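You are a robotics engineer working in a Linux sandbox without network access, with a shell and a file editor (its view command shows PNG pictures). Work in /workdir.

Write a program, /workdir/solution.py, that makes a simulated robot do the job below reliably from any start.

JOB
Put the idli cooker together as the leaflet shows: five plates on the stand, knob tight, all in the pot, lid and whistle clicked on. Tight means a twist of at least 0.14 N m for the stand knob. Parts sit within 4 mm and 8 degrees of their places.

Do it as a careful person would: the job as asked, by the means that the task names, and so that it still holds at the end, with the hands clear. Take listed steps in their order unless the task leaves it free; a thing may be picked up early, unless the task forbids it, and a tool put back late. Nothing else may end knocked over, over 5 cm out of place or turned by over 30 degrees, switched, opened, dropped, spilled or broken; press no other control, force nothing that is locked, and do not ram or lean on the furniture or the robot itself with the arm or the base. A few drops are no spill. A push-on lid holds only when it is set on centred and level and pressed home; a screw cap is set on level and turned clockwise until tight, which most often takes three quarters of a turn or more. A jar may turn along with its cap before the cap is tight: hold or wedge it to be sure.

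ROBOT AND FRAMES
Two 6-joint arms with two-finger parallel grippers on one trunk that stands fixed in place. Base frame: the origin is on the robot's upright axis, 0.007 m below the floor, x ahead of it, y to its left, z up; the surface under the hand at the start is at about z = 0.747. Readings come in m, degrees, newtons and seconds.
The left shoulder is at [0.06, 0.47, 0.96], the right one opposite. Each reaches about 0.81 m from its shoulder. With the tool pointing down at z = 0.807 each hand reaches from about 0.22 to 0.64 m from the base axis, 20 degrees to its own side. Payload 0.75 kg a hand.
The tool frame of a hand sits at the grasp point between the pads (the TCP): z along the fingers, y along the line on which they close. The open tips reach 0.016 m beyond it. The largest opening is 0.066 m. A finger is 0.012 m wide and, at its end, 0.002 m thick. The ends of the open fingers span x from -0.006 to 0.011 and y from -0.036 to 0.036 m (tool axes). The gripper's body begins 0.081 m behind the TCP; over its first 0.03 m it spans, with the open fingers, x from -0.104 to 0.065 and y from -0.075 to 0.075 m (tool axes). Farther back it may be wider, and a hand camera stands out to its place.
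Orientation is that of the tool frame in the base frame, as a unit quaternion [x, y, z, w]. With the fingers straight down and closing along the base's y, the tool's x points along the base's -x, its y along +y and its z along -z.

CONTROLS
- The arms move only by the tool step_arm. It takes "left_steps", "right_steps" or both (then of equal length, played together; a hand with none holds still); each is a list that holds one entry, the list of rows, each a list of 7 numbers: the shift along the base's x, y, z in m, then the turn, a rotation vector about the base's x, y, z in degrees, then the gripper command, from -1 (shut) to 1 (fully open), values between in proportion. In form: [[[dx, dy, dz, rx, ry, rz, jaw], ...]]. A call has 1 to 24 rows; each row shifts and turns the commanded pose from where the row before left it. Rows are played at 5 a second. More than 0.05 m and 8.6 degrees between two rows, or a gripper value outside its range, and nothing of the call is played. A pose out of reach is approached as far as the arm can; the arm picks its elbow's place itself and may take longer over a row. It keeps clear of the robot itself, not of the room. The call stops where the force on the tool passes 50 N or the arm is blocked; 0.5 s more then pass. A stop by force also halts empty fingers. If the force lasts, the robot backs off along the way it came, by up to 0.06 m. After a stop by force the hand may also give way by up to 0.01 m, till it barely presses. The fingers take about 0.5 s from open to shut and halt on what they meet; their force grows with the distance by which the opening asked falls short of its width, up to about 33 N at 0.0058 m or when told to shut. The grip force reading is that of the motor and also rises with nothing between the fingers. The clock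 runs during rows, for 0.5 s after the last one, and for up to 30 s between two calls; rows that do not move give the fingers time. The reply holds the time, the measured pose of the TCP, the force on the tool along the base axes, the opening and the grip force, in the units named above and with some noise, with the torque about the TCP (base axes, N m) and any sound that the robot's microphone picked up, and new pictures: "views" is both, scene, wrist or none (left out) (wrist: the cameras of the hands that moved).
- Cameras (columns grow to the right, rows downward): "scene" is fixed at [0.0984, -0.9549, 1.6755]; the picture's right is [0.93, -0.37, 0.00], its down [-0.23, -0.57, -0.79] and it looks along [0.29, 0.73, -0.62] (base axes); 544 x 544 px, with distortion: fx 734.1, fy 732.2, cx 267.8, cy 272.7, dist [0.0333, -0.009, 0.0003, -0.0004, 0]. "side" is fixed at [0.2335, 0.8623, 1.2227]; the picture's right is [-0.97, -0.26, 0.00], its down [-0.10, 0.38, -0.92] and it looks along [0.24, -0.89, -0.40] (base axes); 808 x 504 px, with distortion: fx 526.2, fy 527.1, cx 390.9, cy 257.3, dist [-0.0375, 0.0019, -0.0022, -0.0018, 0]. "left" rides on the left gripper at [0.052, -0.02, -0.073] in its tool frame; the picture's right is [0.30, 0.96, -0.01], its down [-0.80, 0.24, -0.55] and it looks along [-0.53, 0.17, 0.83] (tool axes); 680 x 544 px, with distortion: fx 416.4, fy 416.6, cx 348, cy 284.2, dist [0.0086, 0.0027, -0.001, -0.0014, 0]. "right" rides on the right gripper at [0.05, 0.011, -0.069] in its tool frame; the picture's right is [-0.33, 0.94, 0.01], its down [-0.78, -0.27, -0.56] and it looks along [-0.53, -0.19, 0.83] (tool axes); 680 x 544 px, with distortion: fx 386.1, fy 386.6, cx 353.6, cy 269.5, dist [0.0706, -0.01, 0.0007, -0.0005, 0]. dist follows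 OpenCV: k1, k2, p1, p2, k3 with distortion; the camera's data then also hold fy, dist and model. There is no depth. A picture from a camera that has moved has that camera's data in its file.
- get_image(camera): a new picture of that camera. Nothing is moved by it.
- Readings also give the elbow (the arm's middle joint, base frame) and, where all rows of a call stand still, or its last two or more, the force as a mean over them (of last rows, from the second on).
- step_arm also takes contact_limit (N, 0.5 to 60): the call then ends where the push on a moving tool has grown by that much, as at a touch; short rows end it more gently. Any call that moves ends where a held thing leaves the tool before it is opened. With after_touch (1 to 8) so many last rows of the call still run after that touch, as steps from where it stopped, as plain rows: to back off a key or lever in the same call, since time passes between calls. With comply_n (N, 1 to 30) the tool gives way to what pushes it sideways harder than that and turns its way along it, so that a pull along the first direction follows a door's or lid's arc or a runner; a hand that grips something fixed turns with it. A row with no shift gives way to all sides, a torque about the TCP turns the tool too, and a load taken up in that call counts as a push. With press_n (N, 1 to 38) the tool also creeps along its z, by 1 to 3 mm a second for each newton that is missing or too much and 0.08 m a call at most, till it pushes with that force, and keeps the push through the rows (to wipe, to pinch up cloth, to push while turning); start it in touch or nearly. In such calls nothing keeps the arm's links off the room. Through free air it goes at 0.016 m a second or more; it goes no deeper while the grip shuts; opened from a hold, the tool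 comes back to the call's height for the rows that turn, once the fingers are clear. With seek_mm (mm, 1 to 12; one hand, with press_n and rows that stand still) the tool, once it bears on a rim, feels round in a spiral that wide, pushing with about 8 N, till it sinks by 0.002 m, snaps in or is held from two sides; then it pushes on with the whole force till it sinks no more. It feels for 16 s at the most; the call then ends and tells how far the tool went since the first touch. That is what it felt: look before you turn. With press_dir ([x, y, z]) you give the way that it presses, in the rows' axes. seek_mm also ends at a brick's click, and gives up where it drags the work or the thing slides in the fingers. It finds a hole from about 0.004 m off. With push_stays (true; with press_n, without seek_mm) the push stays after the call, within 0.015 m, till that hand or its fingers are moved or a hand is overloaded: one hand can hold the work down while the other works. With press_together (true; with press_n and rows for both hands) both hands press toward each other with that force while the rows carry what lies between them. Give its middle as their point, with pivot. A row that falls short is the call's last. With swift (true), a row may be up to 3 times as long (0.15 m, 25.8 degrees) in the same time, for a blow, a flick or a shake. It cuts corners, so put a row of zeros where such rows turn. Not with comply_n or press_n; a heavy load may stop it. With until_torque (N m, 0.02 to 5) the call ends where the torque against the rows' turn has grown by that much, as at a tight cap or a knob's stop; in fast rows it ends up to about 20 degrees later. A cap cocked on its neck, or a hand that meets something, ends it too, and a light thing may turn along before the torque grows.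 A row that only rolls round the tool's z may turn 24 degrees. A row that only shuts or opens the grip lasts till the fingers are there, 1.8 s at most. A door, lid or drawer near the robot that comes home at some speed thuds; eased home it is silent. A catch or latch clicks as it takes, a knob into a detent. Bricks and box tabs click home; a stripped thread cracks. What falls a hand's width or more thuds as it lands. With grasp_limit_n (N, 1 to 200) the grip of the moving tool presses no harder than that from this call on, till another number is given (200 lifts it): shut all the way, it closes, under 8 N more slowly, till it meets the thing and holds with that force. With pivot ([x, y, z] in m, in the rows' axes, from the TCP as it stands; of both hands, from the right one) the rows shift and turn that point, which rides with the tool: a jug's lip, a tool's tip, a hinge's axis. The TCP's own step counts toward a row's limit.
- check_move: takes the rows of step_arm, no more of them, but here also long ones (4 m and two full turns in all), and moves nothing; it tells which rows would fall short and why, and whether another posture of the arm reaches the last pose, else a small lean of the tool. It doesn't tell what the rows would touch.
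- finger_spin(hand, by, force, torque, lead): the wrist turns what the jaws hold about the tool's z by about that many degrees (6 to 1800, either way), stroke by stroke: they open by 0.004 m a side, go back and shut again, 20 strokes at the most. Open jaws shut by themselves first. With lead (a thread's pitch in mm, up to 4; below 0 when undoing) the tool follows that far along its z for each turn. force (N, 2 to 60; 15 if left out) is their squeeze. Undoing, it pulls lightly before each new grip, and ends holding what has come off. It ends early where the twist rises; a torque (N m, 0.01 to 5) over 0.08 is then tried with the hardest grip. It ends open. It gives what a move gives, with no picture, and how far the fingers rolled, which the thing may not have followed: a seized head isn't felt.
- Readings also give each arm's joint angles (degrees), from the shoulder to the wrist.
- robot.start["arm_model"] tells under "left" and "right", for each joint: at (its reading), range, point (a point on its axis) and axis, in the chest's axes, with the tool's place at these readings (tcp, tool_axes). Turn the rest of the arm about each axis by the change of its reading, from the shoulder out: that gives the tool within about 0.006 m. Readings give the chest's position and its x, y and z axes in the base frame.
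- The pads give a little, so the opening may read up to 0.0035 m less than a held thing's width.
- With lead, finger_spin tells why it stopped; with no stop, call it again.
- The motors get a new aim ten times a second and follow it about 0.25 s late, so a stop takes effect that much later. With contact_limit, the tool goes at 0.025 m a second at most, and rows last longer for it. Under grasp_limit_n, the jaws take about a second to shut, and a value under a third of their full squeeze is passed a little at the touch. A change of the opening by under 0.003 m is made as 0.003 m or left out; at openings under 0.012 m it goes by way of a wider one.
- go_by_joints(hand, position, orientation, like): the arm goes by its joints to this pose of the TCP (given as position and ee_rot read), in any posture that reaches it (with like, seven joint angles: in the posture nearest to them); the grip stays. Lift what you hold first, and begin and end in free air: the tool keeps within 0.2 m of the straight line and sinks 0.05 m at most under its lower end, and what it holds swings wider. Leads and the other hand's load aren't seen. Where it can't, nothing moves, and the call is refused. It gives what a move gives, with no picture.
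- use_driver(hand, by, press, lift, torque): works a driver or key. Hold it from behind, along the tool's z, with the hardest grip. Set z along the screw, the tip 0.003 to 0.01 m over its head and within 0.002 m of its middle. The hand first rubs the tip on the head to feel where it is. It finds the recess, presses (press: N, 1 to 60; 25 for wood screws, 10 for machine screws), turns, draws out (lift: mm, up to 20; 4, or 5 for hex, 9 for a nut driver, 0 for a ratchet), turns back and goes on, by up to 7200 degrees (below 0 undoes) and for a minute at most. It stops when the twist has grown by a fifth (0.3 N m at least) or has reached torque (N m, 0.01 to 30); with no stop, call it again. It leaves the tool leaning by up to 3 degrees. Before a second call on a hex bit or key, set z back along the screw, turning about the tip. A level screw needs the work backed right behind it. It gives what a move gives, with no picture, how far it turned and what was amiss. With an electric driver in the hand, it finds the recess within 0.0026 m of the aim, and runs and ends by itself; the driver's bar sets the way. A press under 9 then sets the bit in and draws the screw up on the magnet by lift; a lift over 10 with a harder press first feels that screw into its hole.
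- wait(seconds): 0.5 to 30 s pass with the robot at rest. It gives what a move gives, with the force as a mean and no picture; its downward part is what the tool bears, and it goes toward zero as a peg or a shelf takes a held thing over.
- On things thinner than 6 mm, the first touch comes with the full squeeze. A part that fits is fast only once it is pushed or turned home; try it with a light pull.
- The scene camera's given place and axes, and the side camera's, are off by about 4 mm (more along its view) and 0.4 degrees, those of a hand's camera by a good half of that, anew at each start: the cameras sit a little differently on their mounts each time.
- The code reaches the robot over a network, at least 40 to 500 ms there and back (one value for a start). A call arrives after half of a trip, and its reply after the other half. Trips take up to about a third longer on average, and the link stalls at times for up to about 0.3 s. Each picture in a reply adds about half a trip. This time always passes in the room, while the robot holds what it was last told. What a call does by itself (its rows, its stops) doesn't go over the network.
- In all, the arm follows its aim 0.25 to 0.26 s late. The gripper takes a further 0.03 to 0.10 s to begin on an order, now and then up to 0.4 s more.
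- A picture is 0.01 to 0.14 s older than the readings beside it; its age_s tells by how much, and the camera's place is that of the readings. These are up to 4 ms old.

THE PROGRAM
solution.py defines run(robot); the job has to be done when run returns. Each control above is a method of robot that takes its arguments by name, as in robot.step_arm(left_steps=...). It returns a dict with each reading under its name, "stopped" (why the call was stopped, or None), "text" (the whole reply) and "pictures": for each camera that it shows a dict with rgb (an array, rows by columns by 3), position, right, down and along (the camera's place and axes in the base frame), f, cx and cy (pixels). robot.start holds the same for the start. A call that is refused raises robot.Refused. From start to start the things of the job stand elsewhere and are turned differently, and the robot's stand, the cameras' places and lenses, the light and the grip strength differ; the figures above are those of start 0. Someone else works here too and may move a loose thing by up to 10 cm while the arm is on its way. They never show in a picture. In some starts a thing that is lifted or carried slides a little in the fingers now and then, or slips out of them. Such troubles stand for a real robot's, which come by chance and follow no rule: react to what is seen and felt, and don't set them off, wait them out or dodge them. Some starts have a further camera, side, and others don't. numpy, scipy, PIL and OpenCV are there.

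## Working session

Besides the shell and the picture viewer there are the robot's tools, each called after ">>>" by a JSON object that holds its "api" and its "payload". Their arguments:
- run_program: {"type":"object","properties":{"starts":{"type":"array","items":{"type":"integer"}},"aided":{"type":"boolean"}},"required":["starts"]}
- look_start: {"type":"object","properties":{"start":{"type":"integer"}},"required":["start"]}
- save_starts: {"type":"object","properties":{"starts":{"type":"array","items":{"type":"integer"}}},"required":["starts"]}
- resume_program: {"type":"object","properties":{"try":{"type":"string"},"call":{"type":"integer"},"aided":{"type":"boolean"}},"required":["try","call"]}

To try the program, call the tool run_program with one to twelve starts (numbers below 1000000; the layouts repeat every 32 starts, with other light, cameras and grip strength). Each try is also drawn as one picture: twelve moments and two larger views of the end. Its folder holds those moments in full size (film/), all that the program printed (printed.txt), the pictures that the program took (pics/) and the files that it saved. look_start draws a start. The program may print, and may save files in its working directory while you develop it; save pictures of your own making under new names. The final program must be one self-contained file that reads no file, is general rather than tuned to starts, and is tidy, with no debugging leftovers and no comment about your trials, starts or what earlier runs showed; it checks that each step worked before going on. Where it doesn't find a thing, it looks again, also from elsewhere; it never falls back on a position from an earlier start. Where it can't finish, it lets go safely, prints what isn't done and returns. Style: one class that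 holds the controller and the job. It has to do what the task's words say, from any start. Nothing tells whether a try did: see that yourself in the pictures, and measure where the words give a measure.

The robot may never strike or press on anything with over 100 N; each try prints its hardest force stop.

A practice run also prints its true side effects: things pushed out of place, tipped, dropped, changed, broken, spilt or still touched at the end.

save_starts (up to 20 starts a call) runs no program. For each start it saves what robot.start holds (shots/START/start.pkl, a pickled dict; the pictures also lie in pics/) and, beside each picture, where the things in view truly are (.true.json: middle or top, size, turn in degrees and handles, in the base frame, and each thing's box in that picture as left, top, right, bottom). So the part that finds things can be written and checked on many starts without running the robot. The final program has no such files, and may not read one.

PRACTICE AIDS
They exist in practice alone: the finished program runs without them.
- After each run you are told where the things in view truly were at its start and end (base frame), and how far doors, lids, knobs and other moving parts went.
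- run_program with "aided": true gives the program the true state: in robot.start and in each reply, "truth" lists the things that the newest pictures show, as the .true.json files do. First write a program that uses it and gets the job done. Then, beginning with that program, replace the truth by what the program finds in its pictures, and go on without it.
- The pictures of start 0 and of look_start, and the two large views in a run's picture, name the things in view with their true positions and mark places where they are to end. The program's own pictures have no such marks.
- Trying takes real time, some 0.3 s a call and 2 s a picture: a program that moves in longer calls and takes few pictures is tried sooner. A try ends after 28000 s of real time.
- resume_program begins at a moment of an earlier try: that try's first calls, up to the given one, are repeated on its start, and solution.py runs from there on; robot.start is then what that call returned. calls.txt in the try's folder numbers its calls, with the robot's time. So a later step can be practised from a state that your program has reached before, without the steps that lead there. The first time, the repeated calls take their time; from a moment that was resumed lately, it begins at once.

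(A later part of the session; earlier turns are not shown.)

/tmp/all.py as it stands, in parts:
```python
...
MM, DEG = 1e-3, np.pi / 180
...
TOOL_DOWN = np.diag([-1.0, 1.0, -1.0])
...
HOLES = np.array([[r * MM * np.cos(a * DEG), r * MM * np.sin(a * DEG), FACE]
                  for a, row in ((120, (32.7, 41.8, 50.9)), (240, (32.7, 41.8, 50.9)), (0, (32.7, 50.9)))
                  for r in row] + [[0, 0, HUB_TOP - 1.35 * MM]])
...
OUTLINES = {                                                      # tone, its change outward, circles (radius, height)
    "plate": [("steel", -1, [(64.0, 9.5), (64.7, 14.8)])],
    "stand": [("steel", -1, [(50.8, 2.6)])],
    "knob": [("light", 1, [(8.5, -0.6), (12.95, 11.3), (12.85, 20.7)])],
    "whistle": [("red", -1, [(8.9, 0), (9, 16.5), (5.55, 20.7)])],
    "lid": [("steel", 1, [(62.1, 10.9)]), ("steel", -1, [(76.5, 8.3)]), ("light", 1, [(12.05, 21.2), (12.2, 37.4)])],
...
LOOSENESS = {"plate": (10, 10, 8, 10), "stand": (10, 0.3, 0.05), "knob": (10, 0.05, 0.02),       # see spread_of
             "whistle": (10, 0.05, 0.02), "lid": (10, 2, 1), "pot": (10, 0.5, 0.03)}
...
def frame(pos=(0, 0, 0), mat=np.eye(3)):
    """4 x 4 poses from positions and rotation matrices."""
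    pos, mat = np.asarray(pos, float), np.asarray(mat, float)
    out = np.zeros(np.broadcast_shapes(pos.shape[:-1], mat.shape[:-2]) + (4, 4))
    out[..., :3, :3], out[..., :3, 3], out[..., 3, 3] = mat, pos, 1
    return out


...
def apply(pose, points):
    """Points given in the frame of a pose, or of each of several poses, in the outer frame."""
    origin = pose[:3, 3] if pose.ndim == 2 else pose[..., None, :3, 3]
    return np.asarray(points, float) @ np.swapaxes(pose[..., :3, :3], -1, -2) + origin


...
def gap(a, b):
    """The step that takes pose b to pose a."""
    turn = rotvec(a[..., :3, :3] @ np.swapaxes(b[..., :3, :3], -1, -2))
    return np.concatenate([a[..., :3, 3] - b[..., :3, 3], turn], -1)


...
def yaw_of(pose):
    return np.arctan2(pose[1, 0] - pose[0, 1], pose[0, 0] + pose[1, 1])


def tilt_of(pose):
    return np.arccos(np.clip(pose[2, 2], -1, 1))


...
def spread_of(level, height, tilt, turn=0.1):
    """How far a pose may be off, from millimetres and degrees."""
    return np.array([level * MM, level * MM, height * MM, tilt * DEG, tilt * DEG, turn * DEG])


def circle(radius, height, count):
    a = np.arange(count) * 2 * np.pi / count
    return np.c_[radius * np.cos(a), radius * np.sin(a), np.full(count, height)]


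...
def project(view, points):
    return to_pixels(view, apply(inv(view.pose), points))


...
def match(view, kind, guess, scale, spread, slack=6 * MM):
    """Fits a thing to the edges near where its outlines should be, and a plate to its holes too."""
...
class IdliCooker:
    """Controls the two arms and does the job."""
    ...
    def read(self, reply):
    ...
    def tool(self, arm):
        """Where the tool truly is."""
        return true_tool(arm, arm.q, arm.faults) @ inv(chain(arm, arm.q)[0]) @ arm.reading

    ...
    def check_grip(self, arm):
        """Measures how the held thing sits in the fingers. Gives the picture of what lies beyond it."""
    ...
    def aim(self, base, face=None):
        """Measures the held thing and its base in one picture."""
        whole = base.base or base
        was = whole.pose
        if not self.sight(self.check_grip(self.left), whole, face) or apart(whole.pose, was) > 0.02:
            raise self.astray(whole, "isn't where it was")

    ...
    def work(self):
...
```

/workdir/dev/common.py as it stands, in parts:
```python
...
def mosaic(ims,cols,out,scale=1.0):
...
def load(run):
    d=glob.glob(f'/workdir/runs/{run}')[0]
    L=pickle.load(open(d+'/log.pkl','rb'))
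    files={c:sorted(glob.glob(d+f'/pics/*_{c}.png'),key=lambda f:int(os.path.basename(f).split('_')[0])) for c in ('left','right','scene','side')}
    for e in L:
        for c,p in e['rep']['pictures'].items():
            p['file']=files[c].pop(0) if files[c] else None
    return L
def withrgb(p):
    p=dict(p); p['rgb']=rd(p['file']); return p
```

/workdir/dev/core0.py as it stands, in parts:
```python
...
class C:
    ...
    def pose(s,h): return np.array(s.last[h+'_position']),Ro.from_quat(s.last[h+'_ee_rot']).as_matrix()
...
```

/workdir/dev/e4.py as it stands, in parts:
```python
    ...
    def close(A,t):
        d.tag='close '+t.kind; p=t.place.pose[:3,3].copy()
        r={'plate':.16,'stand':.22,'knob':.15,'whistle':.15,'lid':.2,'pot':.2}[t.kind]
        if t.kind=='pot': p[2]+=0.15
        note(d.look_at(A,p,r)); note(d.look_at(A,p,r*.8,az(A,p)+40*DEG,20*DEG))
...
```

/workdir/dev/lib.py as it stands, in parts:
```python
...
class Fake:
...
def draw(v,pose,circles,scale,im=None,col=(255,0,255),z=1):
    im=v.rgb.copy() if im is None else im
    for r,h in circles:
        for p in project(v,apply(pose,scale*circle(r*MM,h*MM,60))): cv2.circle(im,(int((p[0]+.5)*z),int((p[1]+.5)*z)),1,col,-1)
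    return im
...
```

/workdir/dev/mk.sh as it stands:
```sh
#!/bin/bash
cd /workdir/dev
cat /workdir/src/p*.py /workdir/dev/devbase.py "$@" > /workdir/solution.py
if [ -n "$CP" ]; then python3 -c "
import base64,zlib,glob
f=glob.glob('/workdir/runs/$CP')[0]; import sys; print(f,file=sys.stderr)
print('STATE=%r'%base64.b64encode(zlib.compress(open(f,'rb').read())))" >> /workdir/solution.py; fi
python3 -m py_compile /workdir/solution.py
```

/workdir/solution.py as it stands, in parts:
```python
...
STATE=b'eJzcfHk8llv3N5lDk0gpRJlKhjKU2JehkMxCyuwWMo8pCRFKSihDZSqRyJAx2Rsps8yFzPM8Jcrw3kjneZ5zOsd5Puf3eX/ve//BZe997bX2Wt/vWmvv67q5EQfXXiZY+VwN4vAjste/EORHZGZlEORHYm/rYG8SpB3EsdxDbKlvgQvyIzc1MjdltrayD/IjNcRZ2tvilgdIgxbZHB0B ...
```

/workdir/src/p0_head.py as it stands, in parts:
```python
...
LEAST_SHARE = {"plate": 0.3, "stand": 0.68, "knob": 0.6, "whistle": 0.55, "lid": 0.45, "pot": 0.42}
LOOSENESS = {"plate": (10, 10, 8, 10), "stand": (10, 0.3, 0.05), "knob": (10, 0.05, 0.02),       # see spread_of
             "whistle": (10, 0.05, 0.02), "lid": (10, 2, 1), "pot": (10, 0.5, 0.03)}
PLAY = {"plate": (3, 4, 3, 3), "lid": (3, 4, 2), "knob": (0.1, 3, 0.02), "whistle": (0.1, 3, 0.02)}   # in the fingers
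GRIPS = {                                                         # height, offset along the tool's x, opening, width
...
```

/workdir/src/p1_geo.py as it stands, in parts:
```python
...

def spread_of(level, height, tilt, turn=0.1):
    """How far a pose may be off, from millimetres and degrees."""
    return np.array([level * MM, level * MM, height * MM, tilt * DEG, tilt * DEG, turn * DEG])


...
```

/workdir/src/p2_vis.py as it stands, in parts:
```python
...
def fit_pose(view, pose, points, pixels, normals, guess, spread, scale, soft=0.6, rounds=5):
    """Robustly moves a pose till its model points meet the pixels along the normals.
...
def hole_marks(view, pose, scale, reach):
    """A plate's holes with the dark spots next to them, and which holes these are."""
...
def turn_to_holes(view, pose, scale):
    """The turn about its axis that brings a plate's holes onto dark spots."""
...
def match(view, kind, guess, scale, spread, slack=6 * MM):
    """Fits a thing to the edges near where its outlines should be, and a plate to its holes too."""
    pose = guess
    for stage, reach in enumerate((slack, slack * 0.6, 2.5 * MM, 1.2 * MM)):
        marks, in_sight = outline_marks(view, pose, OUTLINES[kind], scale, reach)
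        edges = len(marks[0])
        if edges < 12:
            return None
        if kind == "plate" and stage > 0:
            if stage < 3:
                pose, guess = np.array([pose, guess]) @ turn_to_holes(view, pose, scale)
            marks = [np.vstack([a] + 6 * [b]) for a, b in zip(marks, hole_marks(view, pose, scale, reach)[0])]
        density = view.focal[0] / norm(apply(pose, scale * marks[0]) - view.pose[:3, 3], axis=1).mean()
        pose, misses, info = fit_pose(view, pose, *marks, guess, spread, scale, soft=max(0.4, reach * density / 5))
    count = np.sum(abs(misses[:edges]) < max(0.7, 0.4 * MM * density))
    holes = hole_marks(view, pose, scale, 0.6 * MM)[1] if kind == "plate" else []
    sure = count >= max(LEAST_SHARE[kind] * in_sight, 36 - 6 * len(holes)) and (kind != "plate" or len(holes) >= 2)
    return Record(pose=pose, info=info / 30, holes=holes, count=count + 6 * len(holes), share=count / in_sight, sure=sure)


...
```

```bash
cd /workdir/dev && cat > devbase.py <<'EOF'


import pickle, traceback, time, sys
def brief(x):
    if isinstance(x,Record):
        if hasattr(x,'rgb'): return 'view%d'%getattr(x,'k',-1)
        if hasattr(x,'sure'): return 'fit(%s n%d sh%.2f h%d %s)'%(brief(x.pose),x.count,x.share,len(x.holes),x.sure)
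        return getattr(x,'name','rec')
    if isinstance(x,np.ndarray):
        if x.shape==(4,4): return '<%.1f %.1f %.1f y%.0f t%.1f>'%(*(x[:3,3]*1e3),yaw_of(x if x[2,2]>0 else x@frame(mat=TOOL_DOWN))/DEG,np.arccos(min(1,abs(x[2,2])))/DEG)
        return 'arr%s'%(x.shape,) if x.size>6 else str(x.round(4).tolist())
    if isinstance(x,(float,np.floating)): return '%.4g'%x
    if isinstance(x,(tuple,list)): return '('+' '.join(map(brief,x))+')'
    return str(x)[:40]
class Dev(IdliCooker):
    def __init__(s, robot):
        s.LOG=[]; s.tag='start'; s.out=open('out.txt','w'); s.truth={}; s.now=0; s.depth=[]
        np.set_printoptions(precision=1,suppress=True,linewidth=200)
        s.rec('start',{},robot.start)
        super().__init__(robot)
    def say(s,*a): print('[%d t%.0f]'%(len(s.LOG)-1,s.now)+' '*len(s.depth),*a,file=s.out); s.out.flush()
    def rec(s,name,kw,rep):
        d=dict(rep); d['pictures']={k:{a:(b if a!='rgb' else None) for a,b in v.items()} for k,v in rep.get('pictures',{}).items()}
        s.now=rep.get('time',s.now)
        if rep.get('truth'): s.truth=rep['truth']
        s.LOG.append(dict(name=name,kw=kw,rep=d,tag='/'.join(s.depth) or s.tag))
        if hasattr(s,'arms'): s.LOG[-1]['aim']={a.name:(a.aim.copy(),a.slack.copy()) for a in s.arms}
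        std=('stopped','text','time','truth','pictures','chest','arm_model','taken','stops so far')
        for k,v in rep.items():
            if not k.startswith(std+('left_','right_')) and 'joints allow' not in k: s.say('   !!',k,':',v)
        if rep.get('stopped'): s.say('   STOP',rep['stopped'])
    def call(s,control,**kw):
        rep=super().call(control,**kw); s.rec(control,kw,rep); return rep
    def view_of(s,arm,reply):
        v=super().view_of(arm,reply); v.k=len(s.LOG)-1
        s.LOG[-1].setdefault('state',{})[arm.name]=dict(pose=v.pose,faults=arm.faults.copy(),scale=s.scale,board=s.board,tool=s.tool(arm),
            things={t.name:None if t.pose is None else t.pose.copy() for t in s.things},held=arm.held and arm.held.name,grip=getattr(arm,'grip',None),outline=s.outline)
        return v
    def persist(s,step):
        s.save('step%d'%len(s.__dict__.setdefault('done',[]))); r=super().persist(step); s.done.append(r); return r
    def save(s,name):
        st={k:v for k,v in s.__dict__.items() if k not in ('robot','LOG','out','views') and not callable(v)}
        pickle.dump(st,open('cp_%s_%d.pkl'%(name,len(s.LOG)-1),'wb'))
def _wrap(name,loud):
    f=getattr(Dev,name,None)
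    if f is None: return
    def g(s,*a,**k):
        head=name+' '+' '.join(map(brief,a))
        if loud: s.say(head)
        s.depth.append(name)
        try: r=f(s,*a,**k)
        except (RuntimeError,s.robot.Refused) as e:
            s.depth.pop()
            if not getattr(e,'told',0): s.say('RAISE',head,':',e); e.told=1
            raise
        s.depth.pop(); extra=''
        if name in('lower','press','settle','roll','ease','set_opening'): extra=' at %s F%.1f T%.2f w%.1f'%(brief(s.tool(a[0])),a[0].push,a[0].twist,a[0].opening*1e3)
        if name=='sight': extra=' '+brief(a[1].pose)
        if name in('check_grip','grasp'): extra=' grip '+brief(inv(a[0].grip))+' w%.1f'%(a[0].opening*1e3)
        if name=='survey': extra=' scale %.4f board %.4f '%(s.scale,s.board)+' '.join(t.name+brief(t.pose) for t in s.things)
        if not loud or r is not None or extra: s.say(('' if loud else head),'->',brief(r),extra)
        return r
    setattr(Dev,name,g)
for n in 'survey search locate grasp take let_go put_down shift bring fetch take_upright line_up aim make_room thread_plate threaded start_knob tighten_knob bring_pot fill_pot click_on holds_fast'.split(): _wrap(n,True)
for n in 'sight check_grip lower press settle roll ease travel plan_shift plan_fit'.split(): _wrap(n,False)
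def run(robot):
    if 'STATE' in globals():
        import base64,zlib
        d=Dev.__new__(Dev); d.__dict__.update(pickle.loads(zlib.decompress(base64.b64decode(STATE))))
        d.robot=robot; d.LOG=[]; d.views=[]; d.out=open('out.txt','w'); d.resumed=True; d.rec('start',{},robot.start)
        np.set_printoptions(precision=1,suppress=True,linewidth=200)
    else: d=Dev(robot); d.resumed=False
    try: main(d)
    except Exception: d.say(traceback.format_exc()); print(traceback.format_exc()[-400:])
    finally: d.say('cpu %.0f'%time.process_time()); pickle.dump(d.LOG,open('log.pkl','wb')); d.out.close()
KIND={'idli plate':'plate','idli stand':'stand','stand knob':'knob','whistle':'whistle','idli pot lid':'lid','idli pot':'pot'}
EOF
cat > full.py <<'EOF'
def main(d):
    if d.resumed:
        skip=[len(d.done)]; keep=d.persist
        def persist(step):
            if skip[0]: skip[0]-=1; return True
            return keep(step)
        d.persist=persist
    d.work()
EOF
./mk.sh full.py; grep -n "heard" -r ../runs/01[4-7]*/out.txt | head -5
```

```text
../runs/014_start28/out.txt:72:[118 t663]    !! heard : snap
../runs/015_start28/out.txt:22:[50 t721]    !! heard : snap
../runs/016_start28/out.txt:23:[59 t730]    !! heard : snap
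../runs/017_start28/out.txt:11:[24 t676]    !! heard : snap
../runs/017_start28/out.txt:40:[90 t744]    !! heard : snap
```

>>> {"api": "run_program", "payload": {"starts": [28], "aided": true}}

```text
start 28: the program ran to its end; ended at 980 s after 587 calls; force stops 0; side effects: none; picture: runs/018_start28/film.png
truly, at the start (base frame, m): idli pot middle [0.536, -0.021, 0.833], turned -81.0 degrees; idli stand middle [0.406, 0.177, 0.824], turned 164.0 degrees; idli plate middle [0.326, 0.306, 0.773], turned -34.0 degrees; idli plate middle [0.275, 0.524, 0.77], turned -25.0 degrees; idli plate middle [0.505, 0.304, 0.773], turned 55.0 degrees; idli plate middle [0.492, 0.456, 0.773], turned -104.0 degrees; idli plate middle [0.55, 0.159, 0.773], turned -24.0 degrees; stand knob middle [0.281, 0.103, 0.769], turned -156.0 degrees; idli pot lid middle [0.364, -0.057, 0.783], turned 79.0 degrees; whistle middle [0.314, 0.032, 0.769], turned -119.0 degrees; green board middle [0.436, 0.196, 0.752], turned -84.0 degrees; yellow sweet box right front ear middle [0.558, -0.255, 0.748], turned to -0.0 degrees (shut 90.0, open 0.0); mango sweet middle [0.711, -0.02, 0.792], turned 98.0 degrees; mango sweet middle [0.712, -0.084, 0.792], turned -85.0 degrees; yellow sweet box inner wall middle [0.667, -0.195, 0.748], turned to 0.0 degrees (shut 90.0, open 0.0)
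truly, at the end (base frame, m): idli pot middle [0.536, -0.021, 0.833], turned -81.0 degrees; idli stand middle [0.406, 0.176, 0.824], turned 163.0 degrees; idli plate middle [0.406, 0.176, 0.843], turned 32.0 degrees; idli plate middle [0.406, 0.175, 0.863], turned 91.0 degrees; idli plate middle [0.406, 0.175, 0.823], turned -27.0 degrees; idli plate middle [0.406, 0.176, 0.784], turned -146.0 degrees; idli plate middle [0.406, 0.176, 0.804], turned -87.0 degrees; stand knob middle [0.405, 0.333, 0.769], turned -113.0 degrees; idli pot lid middle [0.364, -0.057, 0.783], turned 79.0 degrees; whistle middle [0.314, 0.032, 0.769], turned -119.0 degrees; yellow sweet box right back ear middle [0.579, -0.455, 0.748], turned to 0.0 degrees (shut 90.0, open 0.0); yellow sweet box right side middle [0.569, -0.357, 0.748], turned to 0.0 degrees (shut 90.0, open 0.0); yellow sweet box right lid wing middle [0.599, -0.551, 0.748], turned to 0.0 degrees (shut 90.0, open 0.0); green board middle [0.436, 0.196, 0.752], turned -84.0 degrees; yellow sweet box right front ear middle [0.558, -0.255, 0.748], turned to -0.0 degrees (shut 90.0, open 0.0)
truly, parts that move: yellow sweet box right front ear turns from 90 (shut) to 0 (open) degrees: -0 at the start, -0 to -0 on the way, -0 at the end; yellow sweet box inner wall turns from 90 (shut) to 0 (open) degrees: 0 at the start, 0 to 0 on the way, 0 at the end; yellow sweet box right back ear turns from 90 (shut) to 0 (open) degrees: 0 at the start, 0 to 0 on the way, 0 at the end; yellow sweet box right side turns from 90 (shut) to 0 (open) degrees: 0 at the start, 0 to 0 on the way, 0 at the end; yellow sweet box right lid wing turns from 90 (shut) to 0 (open) degrees: 0 at the start, 0 to 0 on the way, 0 at the end; yellow sweet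 box wall top turns from 90 (shut) to 0 (open) degrees: -0 at the start, -0 to -0 on the way, -0 at the end; yellow sweet box front wall turns from 90 (shut) to 0 (open) degrees: -0 at the start, -0 to -0 on the way, -0 at the end
Setback: the plate slipped out of the fingers.
Setback: the stand isn't where it was.
Setback: the stand isn't where it was.
Setback: the stand isn't where it was.
Setback: the stand isn't where it was.
Setback: the stand isn't where it was.
Setback: the stand isn't where it was.
Setback: the stand isn't where it was.
Not done: knob tight, all in the pot, lid clicked on, whistle clicked on.
```

```bash
cd /workdir/runs/018_start28 && wc out.txt && grep -v "travel" out.txt | cut -c1-190 | sed -n '55,150p'
```

```text
  464  5751 32814 out.txt
[39 t100]  sight view39 stand -> False  <412.2 172.1 756.6 y55 t0.0>
[44 t118]  sight view44 pot -> False  <541.6 -27.0 753.7 y47 t0.0>
[44 t118]  sight view44 lid -> False  <369.3 -61.8 753.7 y9 t0.0>
[44 t118]  sight view44 stand -> False  <412.7 172.2 753.7 y52 t0.0>
[46 t122]  sight view46 pot -> False  <541.2 -27.0 756.1 y42 t0.0>
[46 t122]  sight view46 lid -> True  <369.2 -64.3 754.2 y6 t0.3>
[46 t122]  sight view46 stand -> True  <412.1 172.7 756.1 y49 t0.1>
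[48 t128]  sight view48 pot -> False  <541.2 -27.1 756.5 y42 t0.0>
[48 t128]  sight view48 lid -> False  <369.2 -61.7 756.5 y0 t0.0>
[48 t128]  sight view48 stand -> False  <412.6 171.9 756.5 y50 t0.0>
[50 t133]  sight view50 pot -> False  <541.0 -27.0 756.8 y43 t0.0>
[50 t133]  sight view50 lid -> False  <369.1 -61.6 756.9 y-0 t0.0>
[50 t133]  sight view50 stand -> False  <412.4 172.0 756.9 y49 t0.0>
[52 t137]  sight view52 pot -> False  <540.8 -26.7 757.0 y45 t0.0>
[52 t137]  sight view52 lid -> False  <369.0 -61.3 757.0 y-0 t0.0>
[52 t137]  sight view52 stand -> False  <412.2 172.1 757.1 y48 t0.0>
[54 t143]  sight view54 pot -> False  <540.8 -26.7 757.0 y46 t0.0>
[54 t143]  sight view54 lid -> False  <369.0 -61.3 757.0 y-0 t0.0>
[54 t143]  sight view54 stand -> False  <412.2 172.1 757.1 y48 t0.0>
[56 t148]  sight view56 pot -> False  <540.9 -26.8 757.4 y46 t0.0>
[56 t148]  sight view56 lid -> False  <369.1 -61.4 757.4 y-1 t0.0>
[56 t148]  sight view56 stand -> False  <412.3 172.1 757.4 y49 t0.0>
[58 t153]  sight view58 pot -> False  <540.9 -26.8 757.5 y46 t0.0>
[58 t153]  sight view58 lid -> False  <369.1 -61.4 757.5 y-1 t0.0>
[58 t153]  sight view58 stand -> False  <412.2 172.0 757.5 y50 t0.0>
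[58 t153]  -> None  scale 0.9924 board 0.7575 pot<540.9 -26.8 757.5 y47 t0.0> lid<369.1 -61.4 757.5 y-1 t0.0> stand<412.2 172.0 757.5 y50 t0.0> knob<286.2 99.4 757.5 y-0 t0.0> whistle<319.2 
[58 t153] thread_plate 1
[58 t153]  make_room 
[58 t153]  plan_fit plate 2 stand arr(24, 4, 4) [0.0, 0.1745, 0.3491, 0.5236, 0.6458, 0.7679] -> (0.02171 <-2.9 -0.8 33.3 y-165 t0.0> <412.2 172.0 860.5 y125 t0.0>) 
[58 t153]  plan_fit plate 2 stand arr(24, 4, 4) [0.0, 0.1745, 0.3491, 0.5236, 0.6458, 0.7679] -> (0.02171 <-2.9 -0.8 33.3 y-165 t0.0> <412.2 172.0 860.5 y125 t0.0>) 
[58 t153]  locate stand
[61 t167]   sight view61 stand -> True  <412.1 172.2 758.1 y50 t0.0>
[61 t167]  take left plate 2 <-2.9 -0.8 33.3 y-165 t0.0>
[61 t167]   grasp left plate 2 <-2.9 -0.8 33.3 y-165 t0.0>
[63 t172]    sight view63 plate 2 -> True  <501.2 451.1 757.8 y165 t0.2>
[66 t176]    settle left <504.1 451.1 819.2 y0 t0.2> 0.0015 -> None  at <503.6 452.5 819.4 y1 t0.3> F6.1 T0.07 w37.9
[73 t183]    lower left <504.1 451.1 792.2 y0 t0.2> 0.0035 -> False  at <503.6 451.2 790.7 y-0 t0.0> F3.6 T0.04 w37.9
[73 t183]    settle left <504.1 451.1 791.2 y0 t0.2> -> None  at <503.6 451.2 790.7 y-0 t0.0> F3.6 T0.04 w37.9
[74 t184]    -> None  grip <-3.1 -0.8 32.8 y-165 t0.0> w16.3
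[76 t189]      STOP stopped in row 5 (left hand): the held thing left the tool; the commanded pose is now the measured one
[76 t189] search plate 2
[79 t195]  sight view79 plate 2 -> True  <500.4 449.8 758.9 y160 t0.5>
[79 t195] thread_plate 1
[79 t195]  make_room 
[79 t195]  plan_fit plate 2 stand arr(24, 4, 4) [0.0, 0.1745, 0.3491, 0.5236, 0.6458, 0.7679] -> (0.03007 <-2.9 -0.8 33.3 y-165 t0.0> <412.1 172.2 861.1 y125 t0.0>) 
[79 t195]  plan_fit plate 2 stand arr(24, 4, 4) [0.0, 0.1745, 0.3491, 0.5236, 0.6458, 0.7679] -> (0.03007 <-2.9 -0.8 33.3 y-165 t0.0> <412.1 172.2 861.1 y125 t0.0>) 
[79 t195]  locate stand
[81 t201]   sight view81 stand -> True  <412.0 172.0 758.2 y50 t0.0>
[81 t201]  take left plate 2 <-2.9 -0.8 33.3 y-165 t0.0>
[81 t201]   grasp left plate 2 <-2.9 -0.8 33.3 y-165 t0.0>
[83 t206]    sight view83 plate 2 -> True  <501.0 449.1 757.6 y160 t0.2>
[88 t212]    settle left <503.9 448.8 818.9 y-5 t0.2> 0.0015 -> None  at <504.4 448.6 819.6 y-5 t0.3> F0.2 T0.00 w37.9
[95 t219]    lower left <503.9 448.8 791.9 y-5 t0.2> 0.0035 -> False  at <505.3 449.4 792.0 y-5 t0.4> F6.0 T-0.07 w37.9
[97 t221]    settle left <503.9 448.8 790.9 y-5 t0.2> -> None  at <503.9 448.3 790.6 y-5 t0.1> F-7.5 T-0.02 w37.9
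[98 t223]    -> None  grip <-4.4 -1.2 34.5 y-165 t0.0> w16.3
[102 t233]  settle left <415.5 169.1 934.5 y-40 t0.0> 0.002 -> None  at <416.0 168.9 932.5 y-40 t0.0> F5.4 T-0.02 w16.3
[103 t234]  check_grip left -> view103  grip <-4.5 -1.0 34.3 y-165 t0.8> w16.3
[104 t235]  settle left <415.4 168.9 920.5 y-39 t0.8> -> None  at <415.3 169.2 920.6 y-40 t0.7> F5.8 T0.05 w16.3
[109 t240]  lower left <415.4 168.9 900.6 y-39 t0.8> -> False  at <414.9 168.7 898.5 y-39 t0.9> F5.0 T-0.02 w16.3
[123 t256]  lower left <415.4 168.9 815.3 y-39 t0.8> 0.004 -> False  at <414.3 169.6 814.6 y-40 t0.9> F5.2 T0.08 w16.3
[123 t256]  let_go left 0.1207
[123 t256]   ease left -> None  at <414.3 169.6 814.6 y-40 t0.9> F5.2 T0.08 w16.3
[126 t263]  threaded plate 2
[127 t264]   sight view127 stand -> True  <410.9 172.4 758.2 y50 t0.0>
[127 t264]   -> True 
[127 t264] thread_plate 2
[127 t264]  make_room 
[127 t264]   bring stand
[127 t264]  plan_fit plate 4 stand arr(1, 4, 4) [0.0, 0.1745, 0.3491, 0.5236, 0.6458, 0.7679] -> (0.5492 <-0.3 1.1 34.0 y105 t10.0> <410.9 172.4 861.2 y-175 t0.0>) 
[127 t264]  plan_fit plate 4 stand arr(1, 4, 4) [0.0, 0.1745, 0.3491, 0.5236, 0.6458, 0.7679] -> (0.5492 <-0.3 1.1 34.0 y105 t10.0> <410.9 172.4 861.2 y-175 t0.0>) 
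[127 t264]  take left plate 4 <-0.3 1.1 34.0 y105 t10.0>
[127 t264]   grasp left plate 4 <-0.3 1.1 34.0 y105 t10.0>
[129 t268]    sight view129 plate 4 -> True  <557.0 153.1 757.4 y-114 t0.0>
[131 t272]    settle left <558.1 152.9 819.4 y-9 t10.0> 0.0015 -> None  at <557.8 152.9 821.6 y-9 t10.2> F6.3 T0.03 w37.9
[137 t277]    lower left <558.1 152.9 792.4 y-9 t10.0> 0.0035 -> False  at <558.3 152.9 792.0 y-9 t10.2> F2.9 T-0.03 w37.9
[137 t277]    settle left <558.1 152.9 791.4 y-9 t10.0> -> None  at <558.3 152.9 792.0 y-9 t10.2> F2.9 T-0.03 w37.9
[138 t279]    -> None  grip <-0.6 2.3 34.7 y105 t10.0> w16.3
[141 t288]  settle left <411.7 170.2 934.7 y-70 t10.0> 0.002 -> None  at <410.9 169.6 935.3 y-70 t10.0> F5.4 T0.02 w16.3
[142 t289]  check_grip left -> view142  grip <-0.4 1.9 34.9 y105 t10.3> w16.3
[143 t290]  settle left <411.4 170.6 921.0 y-70 t10.3> -> None  at <411.1 170.8 921.4 y-70 t9.8> F4.7 T0.00 w16.3
[148 t295]  lower left <411.4 170.6 901.2 y-70 t10.3> -> False  at <410.3 171.5 900.8 y-70 t10.0> F5.9 T-0.05 w16.3
[163 t312]  lower left <411.4 170.6 815.9 y-70 t10.3> 0.004 -> True  at <413.7 169.3 822.0 y-70 t11.4> F20.1 T0.01 w16.3
[163 t312]  let_go left 0.1138
[164 t313]   ease left -> None  at <413.7 169.0 821.9 y-70 t11.5> F8.4 T0.03 w16.3
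[167 t320]  threaded plate 4
[168 t321]   sight view168 stand -> True  <413.2 170.8 758.2 y48 t0.0>
[168 t321]   -> True 
[168 t321] thread_plate 3
[168 t321]  make_room 
[168 t321]   bring stand
[168 t321]  plan_fit plate 3 stand arr(1, 4, 4) [0.0, 0.1745, 0.3491, 0.5236, 0.6458, 0.7679] -> (0.08985 <2.1 2.1 33.3 y45 t0.0> <413.2 170.8 861.2 y-117 t0.0>) 
[168 t321]  plan_fit plate 3 stand arr(1, 4, 4) [0.0, 0.1745, 0.3491, 0.5236, 0.6458, 0.7679] -> (0.08985 <2.1 2.1 33.3 y45 t0.0> <413.2 170.8 861.2 y-117 t0.0>) 
[168 t321]  take left plate 3 <2.1 2.1 33.3 y45 t0.0>
[168 t321]   grasp left plate 3 <2.1 2.1 33.3 y45 t0.0>
[170 t327]    sight view170 plate 3 -> True  <512.4 299.2 757.4 y-35 t0.3>
[173 t332]    settle left <515.3 299.6 818.7 y10 t0.3> 0.0015 -> None  at <515.4 300.0 818.7 y10 t0.3> F4.5 T-0.04 w37.9
```

```bash
cd /workdir/runs/018_start28 && grep -n -B12 -A22 "RAISE" out.txt | cut -c1-170 | head -75; tail -1 out.txt
```

```text
114-[58 t153]  locate stand
115-[60 t166]   travel left <378.1 176.3 916.2 y-40 t0.0> -> None 
116-[61 t167]   sight view61 stand -> True  <412.1 172.2 758.1 y50 t0.0>
117-[61 t167]  take left plate 2 <-2.9 -0.8 33.3 y-165 t0.0>
118-[61 t167]   grasp left plate 2 <-2.9 -0.8 33.3 y-165 t0.0>
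119-[62 t170]    travel left <504.4 450.9 841.0 y0 t0.1> -> None 
120-[63 t172]    sight view63 plate 2 -> True  <501.2 451.1 757.8 y165 t0.2>
121-[66 t176]    settle left <504.1 451.1 819.2 y0 t0.2> 0.0015 -> None  at <503.6 452.5 819.4 y1 t0.3> F6.1 T0.07 w37.9
122-[73 t183]    lower left <504.1 451.1 792.2 y0 t0.2> 0.0035 -> False  at <503.6 451.2 790.7 y-0 t0.0> F3.6 T0.04 w37.9
123-[73 t183]    settle left <504.1 451.1 791.2 y0 t0.2> -> None  at <503.6 451.2 790.7 y-0 t0.0> F3.6 T0.04 w37.9
124-[74 t184]    -> None  grip <-3.1 -0.8 32.8 y-165 t0.0> w16.3
125-[76 t189]      STOP stopped in row 5 (left hand): the held thing left the tool; the commanded pose is now the measured one
126:[76 t189]  RAISE travel left <414.6 170.1 944.7 y-40 t0.0> : the plate slipped out of the fingers
127-[76 t189] search plate 2
128-[77 t192]  travel left <452.9 470.0 960.7 y-52 t0.0> -> None 
129-[79 t195]  sight view79 plate 2 -> True  <500.4 449.8 758.9 y160 t0.5>
130-[79 t195] thread_plate 1
131-[79 t195]  make_room 
132-[79 t195]  plan_fit plate 2 stand arr(24, 4, 4) [0.0, 0.1745, 0.3491, 0.5236, 0.6458, 0.7679] -> (0.03007 <-2.9 -0.8 33.3 y-165 t0.0> <412.1 172.2 861.1 y125 t0.0>) 
133-[79 t195]  plan_fit plate 2 stand arr(24, 4, 4) [0.0, 0.1745, 0.3491, 0.5236, 0.6458, 0.7679] -> (0.03007 <-2.9 -0.8 33.3 y-165 t0.0> <412.1 172.2 861.1 y125 t0.0>) 
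134-[79 t195]  locate stand
135-[80 t200]   travel left <379.0 176.3 917.1 y-40 t0.0> -> None 
136-[81 t201]   sight view81 stand -> True  <412.0 172.0 758.2 y50 t0.0>
137-[81 t201]  take left plate 2 <-2.9 -0.8 33.3 y-165 t0.0>
138-[81 t201]   grasp left plate 2 <-2.9 -0.8 33.3 y-165 t0.0>
139-[82 t205]    travel left <503.6 449.4 842.2 y-5 t0.5> -> None 
140-[83 t206]    sight view83 plate 2 -> True  <501.0 449.1 757.6 y160 t0.2>
141-[88 t212]    settle left <503.9 448.8 818.9 y-5 t0.2> 0.0015 -> None  at <504.4 448.6 819.6 y-5 t0.3> F0.2 T0.00 w37.9
142-[95 t219]    lower left <503.9 448.8 791.9 y-5 t0.2> 0.0035 -> False  at <505.3 449.4 792.0 y-5 t0.4> F6.0 T-0.07 w37.9
143-[97 t221]    settle left <503.9 448.8 790.9 y-5 t0.2> -> None  at <503.9 448.3 790.6 y-5 t0.1> F-7.5 T-0.02 w37.9
144-[98 t223]    -> None  grip <-4.4 -1.2 34.5 y-165 t0.0> w16.3
145-[100 t230]  travel left <415.5 169.1 946.4 y-40 t0.0> -> None 
146-[102 t233]  settle left <415.5 169.1 934.5 y-40 t0.0> 0.002 -> None  at <416.0 168.9 932.5 y-40 t0.0> F5.4 T-0.02 w16.3
147-[103 t234]  check_grip left -> view103  grip <-4.5 -1.0 34.3 y-165 t0.8> w16.3
148-[104 t235]  settle left <415.4 168.9 920.5 y-39 t0.8> -> None  at <415.3 169.2 920.6 y-40 t0.7> F5.8 T0.05 w16.3
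--
258-[302 t512]     travel left <286.2 99.4 829.9 y-60 t0.0> -> None 
259-[303 t513]     sight view303 knob -> True  <286.3 99.1 757.4 y-0 t0.0>
260-[306 t518]     settle left <286.3 99.1 807.8 y-60 t0.0> 0.0015 -> None  at <286.0 100.0 805.7 y-60 t0.1> F2.6 T-0.05 w46.1
261-[311 t523]     lower left <286.3 99.1 780.8 y-60 t0.0> 0.0035 -> False  at <286.0 99.3 780.5 y-60 t0.2> F5.0 T0.07 w46.1
262-[311 t523]     settle left <286.3 99.1 779.8 y-60 t0.0> -> None  at <286.0 99.3 780.5 y-60 t0.2> F5.0 T0.07 w46.1
263-[312 t524]     -> None  grip <-0.1 0.2 23.0 y-60 t0.0> w24.7
264-[313 t527]   -> 0.5236 
265-[313 t527]  line_up stand 0.133 3.1
266-[315 t536]   travel left <412.7 170.0 938.0 y118 t0.0> -> None 
267-[315 t536]   aim stand None
268-[316 t537]    check_grip left -> view316  grip <-0.1 0.2 23.0 y-60 t0.0> w24.7
269-[316 t537]    sight view316 stand None -> False  <412.6 170.2 758.2 y46 t0.0>
270:[316 t537]   RAISE aim stand None : the stand isn't where it was
271-[316 t537] put_down left <430.0 420.0 757.5 y60 t0.0>
272-[318 t545]  travel left <429.7 420.0 808.5 y-0 t0.0> -> None 
273-[319 t546]  check_grip left -> view319  grip <-0.6 1.0 24.6 y-60 t0.0> w24.7
274-[321 t548]  settle left <428.8 420.0 802.1 y0 t0.0> 0.002 -> None  at <427.8 419.5 800.5 y0 t0.3> F2.3 T0.04 w24.7
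275-[330 t556]  lower left <428.8 420.0 766.1 y0 t0.0> -> True  at <431.6 419.8 782.7 y0 t1.1> F20.8 T0.07 w24.7
276-[330 t556]  let_go left
277-[331 t558]   ease left -> None  at <431.8 419.9 782.5 y1 t1.2> F12.0 T-0.08 w24.7
278-[335 t565]  sight view335 knob -> True  <433.1 420.0 757.5 y61 t0.0>
279-[335 t565] search stand
280-[337 t572]  travel left <386.8 214.4 1036.5 y-90 t0.0> -> None 
281-[338 t572]  sight view338 stand -> True  <412.5 170.7 757.5 y46 t0.0>
282-[338 t572] start_knob 
283-[338 t572]  bring stand
284-[338 t572]  fetch knob stand arr(24, 4, 4)
285-[338 t572]   plan_fit knob stand arr(24, 4, 4) (0) -> (0.02101 <0.0 0.0 22.4 y-60 t0.0> <412.5 170.7 878.8 y30 t0.0>) 
286-[338 t572]   take left knob <0.0 0.0 22.4 y-60 t0.0>
287-[338 t572]    grasp left knob <0.0 0.0 22.4 y-60 t0.0>
288-[340 t579]     travel left <433.1 420.0 829.9 y1 t0.0> -> None 
289-[341 t580]     sight view341 knob -> True  <433.0 419.8 757.5 y61 t0.0>
290-[344 t585]     settle left <433.0 419.8 807.9 y1 t0.0> 0.0015 -> None  at <431.9 420.2 806.6 y1 t0.2> F5.1 T-0.06 w45.6
291-[349 t590]     lower left <433.0 419.8 780.9 y1 t0.0> 0.0035 -> False  at <432.5 420.1 781.0 y1 t0.2> F4.8 T-0.09 w45.6
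292-[349 t590]     settle left <433.0 419.8 779.9 y1 t0.0> -> None  at <432.5 420.1 781.0 y1 t0.2> F4.8 T-0.09 w45.6
293-[350 t592]     -> None  grip <0.2 -0.3 23.4 y-60 t0.0> w24.7
294-[351 t594]   -> 0.5236 
295-[351 t594]  line_up stand 0.133 3.101
296-[353 t601]   travel left <412.3 171.0 937.7 y118 t0.0> -> None 
[587 t980] cpu 25
```

```bash
cd /workdir/dev && cat >> lib.py <<'EOF'
_L={}
def at(run,k):
    """the controller as it was at log entry k, and that view"""
    if run not in _L: _L.clear(); _L[run]=load(run+'*' if '_' not in run else run)
    L=_L[run]
    def rep(e): r=dict(e['rep']); r['pictures']={c:withrgb(p) for c,p in r['pictures'].items() if c in('left','right')}; return r
    if 'arm_model' in L[0]['rep'] and len([c for c in L[0]['rep']['pictures'] if c in('left','right')])==2: d=IdliCooker(Fake(rep(L[0])))
    else: d=IdliCooker.__new__(IdliCooker)
    cps=sorted((int(f[:-4].split('_')[-1]),f) for f in glob.glob('/workdir/runs/%s/cp_*'%(run+'*' if '_' not in run else run)))
    cps=[f for n,f in cps if n<=k]
    if cps: d.__dict__.update(pickle.load(open(cps[-1],'rb')))
    e=L[k]; (h,st),=e['state'].items(); arm=getattr(d,h)
    arm.faults=st['faults']; d.scale=st['scale']; d.board=st['board']; d.outline=st['outline']
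    for t in d.things: t.pose=st['things'][t.name]
    arm.held=next((t for t in d.things if t.name==st['held']),None); arm.grip=st['grip']; arm.width=0
    r=rep(e); d.read(r); v=d.view_of(arm,r); v.k=k; v.truth=r.get('truth'); d.look=lambda a:v
    return d,v
def overlay(d,v,things,z=1.5,gamma=.7):
    im=(255*(v.rgb/255.)**gamma).astype(np.uint8); im=cv2.resize(im,None,fx=z,fy=z,interpolation=cv2.INTER_CUBIC)
    for c in cv2.findContours(cv2.resize(v.clear,None,fx=z,fy=z),cv2.RETR_LIST,cv2.CHAIN_APPROX_NONE)[0]: cv2.polylines(im,[c],True,(255,255,0),1)
    for x,y,s in v.spots: cv2.circle(im,(int((x+.5)*z),int((y+.5)*z)),int(s*z*2),(0,255,255),1)
    for kind,pose in things:
        for _,_,c in OUTLINES[kind]: draw(v,pose,c,d.scale,im,z=z)
        if kind=='plate':
            for p in project(v,apply(pose,d.scale*HOLES)): cv2.drawMarker(im,(int((p[0]+.5)*z),int((p[1]+.5)*z)),(255,0,0),cv2.MARKER_CROSS,9)
    return im
def fs(f): return f and '<%.1f %.1f %.1f y%.0f t%.1f> n%d sh%.2f h%d %s'%(*(f.pose[:3,3]*1e3),yaw_of(f.pose)/DEG,tilt_of(f.pose)/DEG,f.count,f.share,len(f.holes),f.sure)
EOF
cat > h1.py <<'EOF'
from lib import *
d,v=at('018',316)
d.check_grip(d.left); top=d.stack[-1]
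f=match(v,'plate',top.pose,d.scale,spread_of(*LOOSENESS['plate'])); print(fs(f), top.pose[:3,3])
mosaic([overlay(d,v,[('plate',top.pose)])],1,'m0.png')
EOF
python3 h1.py
```

```text
None [0.41 0.17 0.85]
```

View /workdir/dev/m0.png

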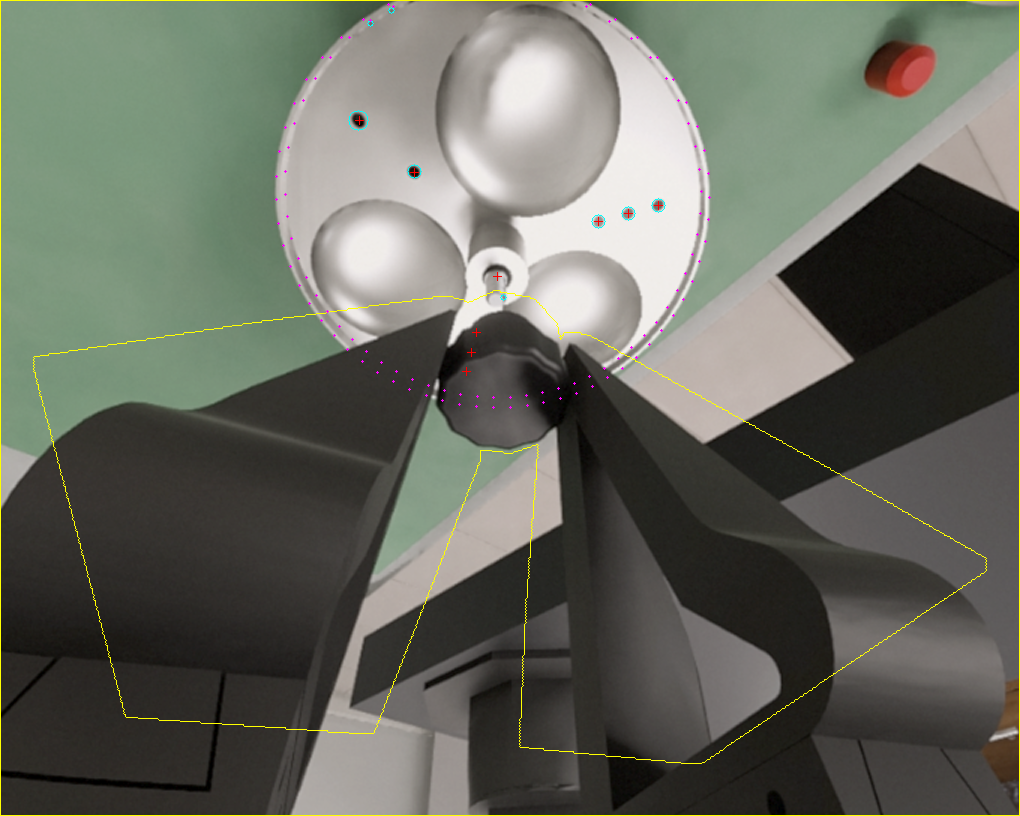

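```bash
cd /workdir/dev && cat > h1.py <<'EOF'
from lib import *
import lib
d,v=at('018',316)
d.check_grip(d.left); top=d.stack[-1]
om=lib.outline_marks; fp=lib.fit_pose
def o(*a):
    r=om(*a); print('marks',len(r[0][0]),r[1]); return r
def f(*a,**k):
    r=fp(*a,**k); print('fit',gap(r[0],top.pose)/[MM,MM,MM,DEG,DEG,DEG],np.median(abs(r[1]))); return r
lib.outline_marks=o; lib.fit_pose=f
f=match(v,'plate',top.pose,d.scale,spread_of(*LOOSENESS['plate'])); print(fs(f), top.pose)
EOF
python3 h1.py
```

```text
marks 46 46
fit [ 2.45  3.73 -7.14  0.22 -1.97 30.8 ] 26.046877117645554
marks 15 49
fit [-0.02 -5.04 27.79 28.61 17.48  3.84] 0.6940666470351147
marks 0 48
None [[ 1.   -0.01  0.    0.41]
 [ 0.01  1.    0.    0.17]
 [-0.   -0.    1.    0.85]
 [ 0.    0.    0.    1.  ]]
```

```bash
cd /workdir && python3 - <<'EOF'
import re
p='src/p2_vis.py'; s=open(p).read()
old=s[s.index("        if kind == \"plate\" and stage > 0:"):s.index("    count = np.sum(abs(misses[:edges])")]
new='''        if kind == "plate" and stage > 0:
            if stage < 3:
                pose, guess = np.array([pose, guess]) @ turn_to_holes(view, pose, scale)
            spots, holes = hole_marks(view, pose, scale, reach)
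            marks = [np.vstack([a] + 6 * [b]) for a, b in zip(marks, spots)]
            spread = np.r_[spread[:5], 10 * DEG if len(holes) > 1 else 0.1 * DEG]
        density = view.focal[0] / norm(apply(pose, scale * marks[0]) - view.pose[:3, 3], axis=1).mean()
        pose, misses, info = fit_pose(view, pose, *marks, guess, spread, scale, soft=max(0.4, reach * density / 5))
'''
s=s.replace(old,new); open(p,'w').write(s)
p='src/p1_geo.py'; s=open(p).read()
s=s.replace('''def spread_of(level, height, tilt, turn=0.1):''','''def spread_of(level, height, tilt):''').replace("tilt * DEG, turn * DEG])","tilt * DEG, 0.1 * DEG])").replace("How far a pose may be off","How far a round thing's pose may be off")
open(p,'w').write(s)
p='src/p0_head.py'; s=open(p).read()
s=s.replace('"plate": (10, 10, 8, 10)','"plate": (10, 10, 8)').replace('"plate": (3, 4, 3, 3)','"plate": (3, 4, 3)')
open(p,'w').write(s)
EOF
cd dev; python3 h1.py | tail -5 | head -2; ls ../runs/018*/cp*; CP=018_start28/cp_step6* ./mk.sh full.py
```

```text
fit [ 0.14 -0.02  0.47  0.11  0.11 -0.03] 0.06120790612493465
<412.7 170.2 847.4 y1 t0.1> n72 sh0.88 h5 True [[ 1.   -0.01  0.    0.41]
../runs/018_start28/cp_step0_0.pkl
../runs/018_start28/cp_step1_58.pkl
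../runs/018_start28/cp_step2_127.pkl
../runs/018_start28/cp_step3_168.pkl
../runs/018_start28/cp_step4_211.pkl
../runs/018_start28/cp_step5_258.pkl
../runs/018_start28/cp_step6_301.pkl
../runs/018_start28/cp_step7_567.pkl
../runs/018_start28/cp_step8_587.pkl/workdir/runs/018_start28/cp_step6_301.pkl
```

>>> {"api": "resume_program", "payload": {"try": "018_start28", "call": 301, "aided": true}}

```text
start 28: the program ran to its end; ended at 1098 s after 355 calls; force stops 0; side effects: none; picture: runs/019_start28/film.png
truly, at the start (base frame, m): idli pot middle [0.536, -0.021, 0.833], turned -81.0 degrees; idli stand middle [0.406, 0.177, 0.824], turned 164.0 degrees; idli plate middle [0.326, 0.306, 0.773], turned -34.0 degrees; idli plate middle [0.275, 0.524, 0.77], turned -25.0 degrees; idli plate middle [0.505, 0.304, 0.773], turned 55.0 degrees; idli plate middle [0.492, 0.456, 0.773], turned -104.0 degrees; idli plate middle [0.55, 0.159, 0.773], turned -24.0 degrees; stand knob middle [0.281, 0.103, 0.769], turned -156.0 degrees; idli pot lid middle [0.364, -0.057, 0.783], turned 79.0 degrees; whistle middle [0.314, 0.032, 0.769], turned -119.0 degrees; green board middle [0.436, 0.196, 0.752], turned -84.0 degrees; yellow sweet box right front ear middle [0.558, -0.255, 0.748], turned to -0.0 degrees (shut 90.0, open 0.0); mango sweet middle [0.711, -0.02, 0.792], turned 98.0 degrees; mango sweet middle [0.712, -0.084, 0.792], turned -85.0 degrees; yellow sweet box inner wall middle [0.667, -0.195, 0.748], turned to 0.0 degrees (shut 90.0, open 0.0)
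truly, at the end (base frame, m): idli pot middle [0.541, -0.026, 0.833], turned -84.0 degrees; idli stand middle [0.51, 0.272, 0.824], turned 99.0 degrees; idli plate middle [0.51, 0.271, 0.843], turned -32.0 degrees; idli plate middle [0.51, 0.271, 0.863], turned 28.0 degrees; idli plate middle [0.51, 0.271, 0.823], turned -91.0 degrees; idli plate middle [0.51, 0.271, 0.784], turned 150.0 degrees; idli plate middle [0.51, 0.271, 0.803], turned -151.0 degrees; stand knob middle [0.51, 0.272, 0.889], turned 127.0 degrees; idli pot lid middle [0.365, -0.057, 0.783], turned 79.0 degrees; whistle middle [0.315, 0.032, 0.769], turned -119.0 degrees; yellow sweet box right back ear middle [0.579, -0.455, 0.748], turned to 0.0 degrees (shut 90.0, open 0.0); yellow sweet box right side middle [0.569, -0.357, 0.748], turned to 0.0 degrees (shut 90.0, open 0.0); yellow sweet box right lid wing middle [0.599, -0.551, 0.748], turned to 0.0 degrees (shut 90.0, open 0.0); green board middle [0.436, 0.196, 0.752], turned -84.0 degrees; yellow sweet box right front ear middle [0.558, -0.255, 0.748], turned to -0.0 degrees (shut 90.0, open 0.0)
truly, parts that move: yellow sweet box right front ear turns from 90 (shut) to 0 (open) degrees: -0 at the start, -0 to -0 on the way, -0 at the end; yellow sweet box inner wall turns from 90 (shut) to 0 (open) degrees: 0 at the start, 0 to 0 on the way, 0 at the end; yellow sweet box right back ear turns from 90 (shut) to 0 (open) degrees: 0 at the start, 0 to 0 on the way, 0 at the end; yellow sweet box right side turns from 90 (shut) to 0 (open) degrees: 0 at the start, 0 to 0 on the way, 0 at the end; yellow sweet box right lid wing turns from 90 (shut) to 0 (open) degrees: 0 at the start, 0 to 0 on the way, 0 at the end; yellow sweet box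 wall top turns from 90 (shut) to 0 (open) degrees: -0 at the start, -0 to -0 on the way, -0 at the end; yellow sweet box front wall turns from 90 (shut) to 0 (open) degrees: -0 at the start, -0 to -0 on the way, -0 at the end
Setback: the stand isn't where it was.
Setback: the stand isn't where it was.
Setback: something is in the hand's way.
Setback: the stand isn't where it was.
Setback: the stand isn't where it was.
Setback: the stand isn't where it was.
Setback: the stand isn't where it was.
Not done: knob tight, all in the pot, lid clicked on, whistle clicked on.
```

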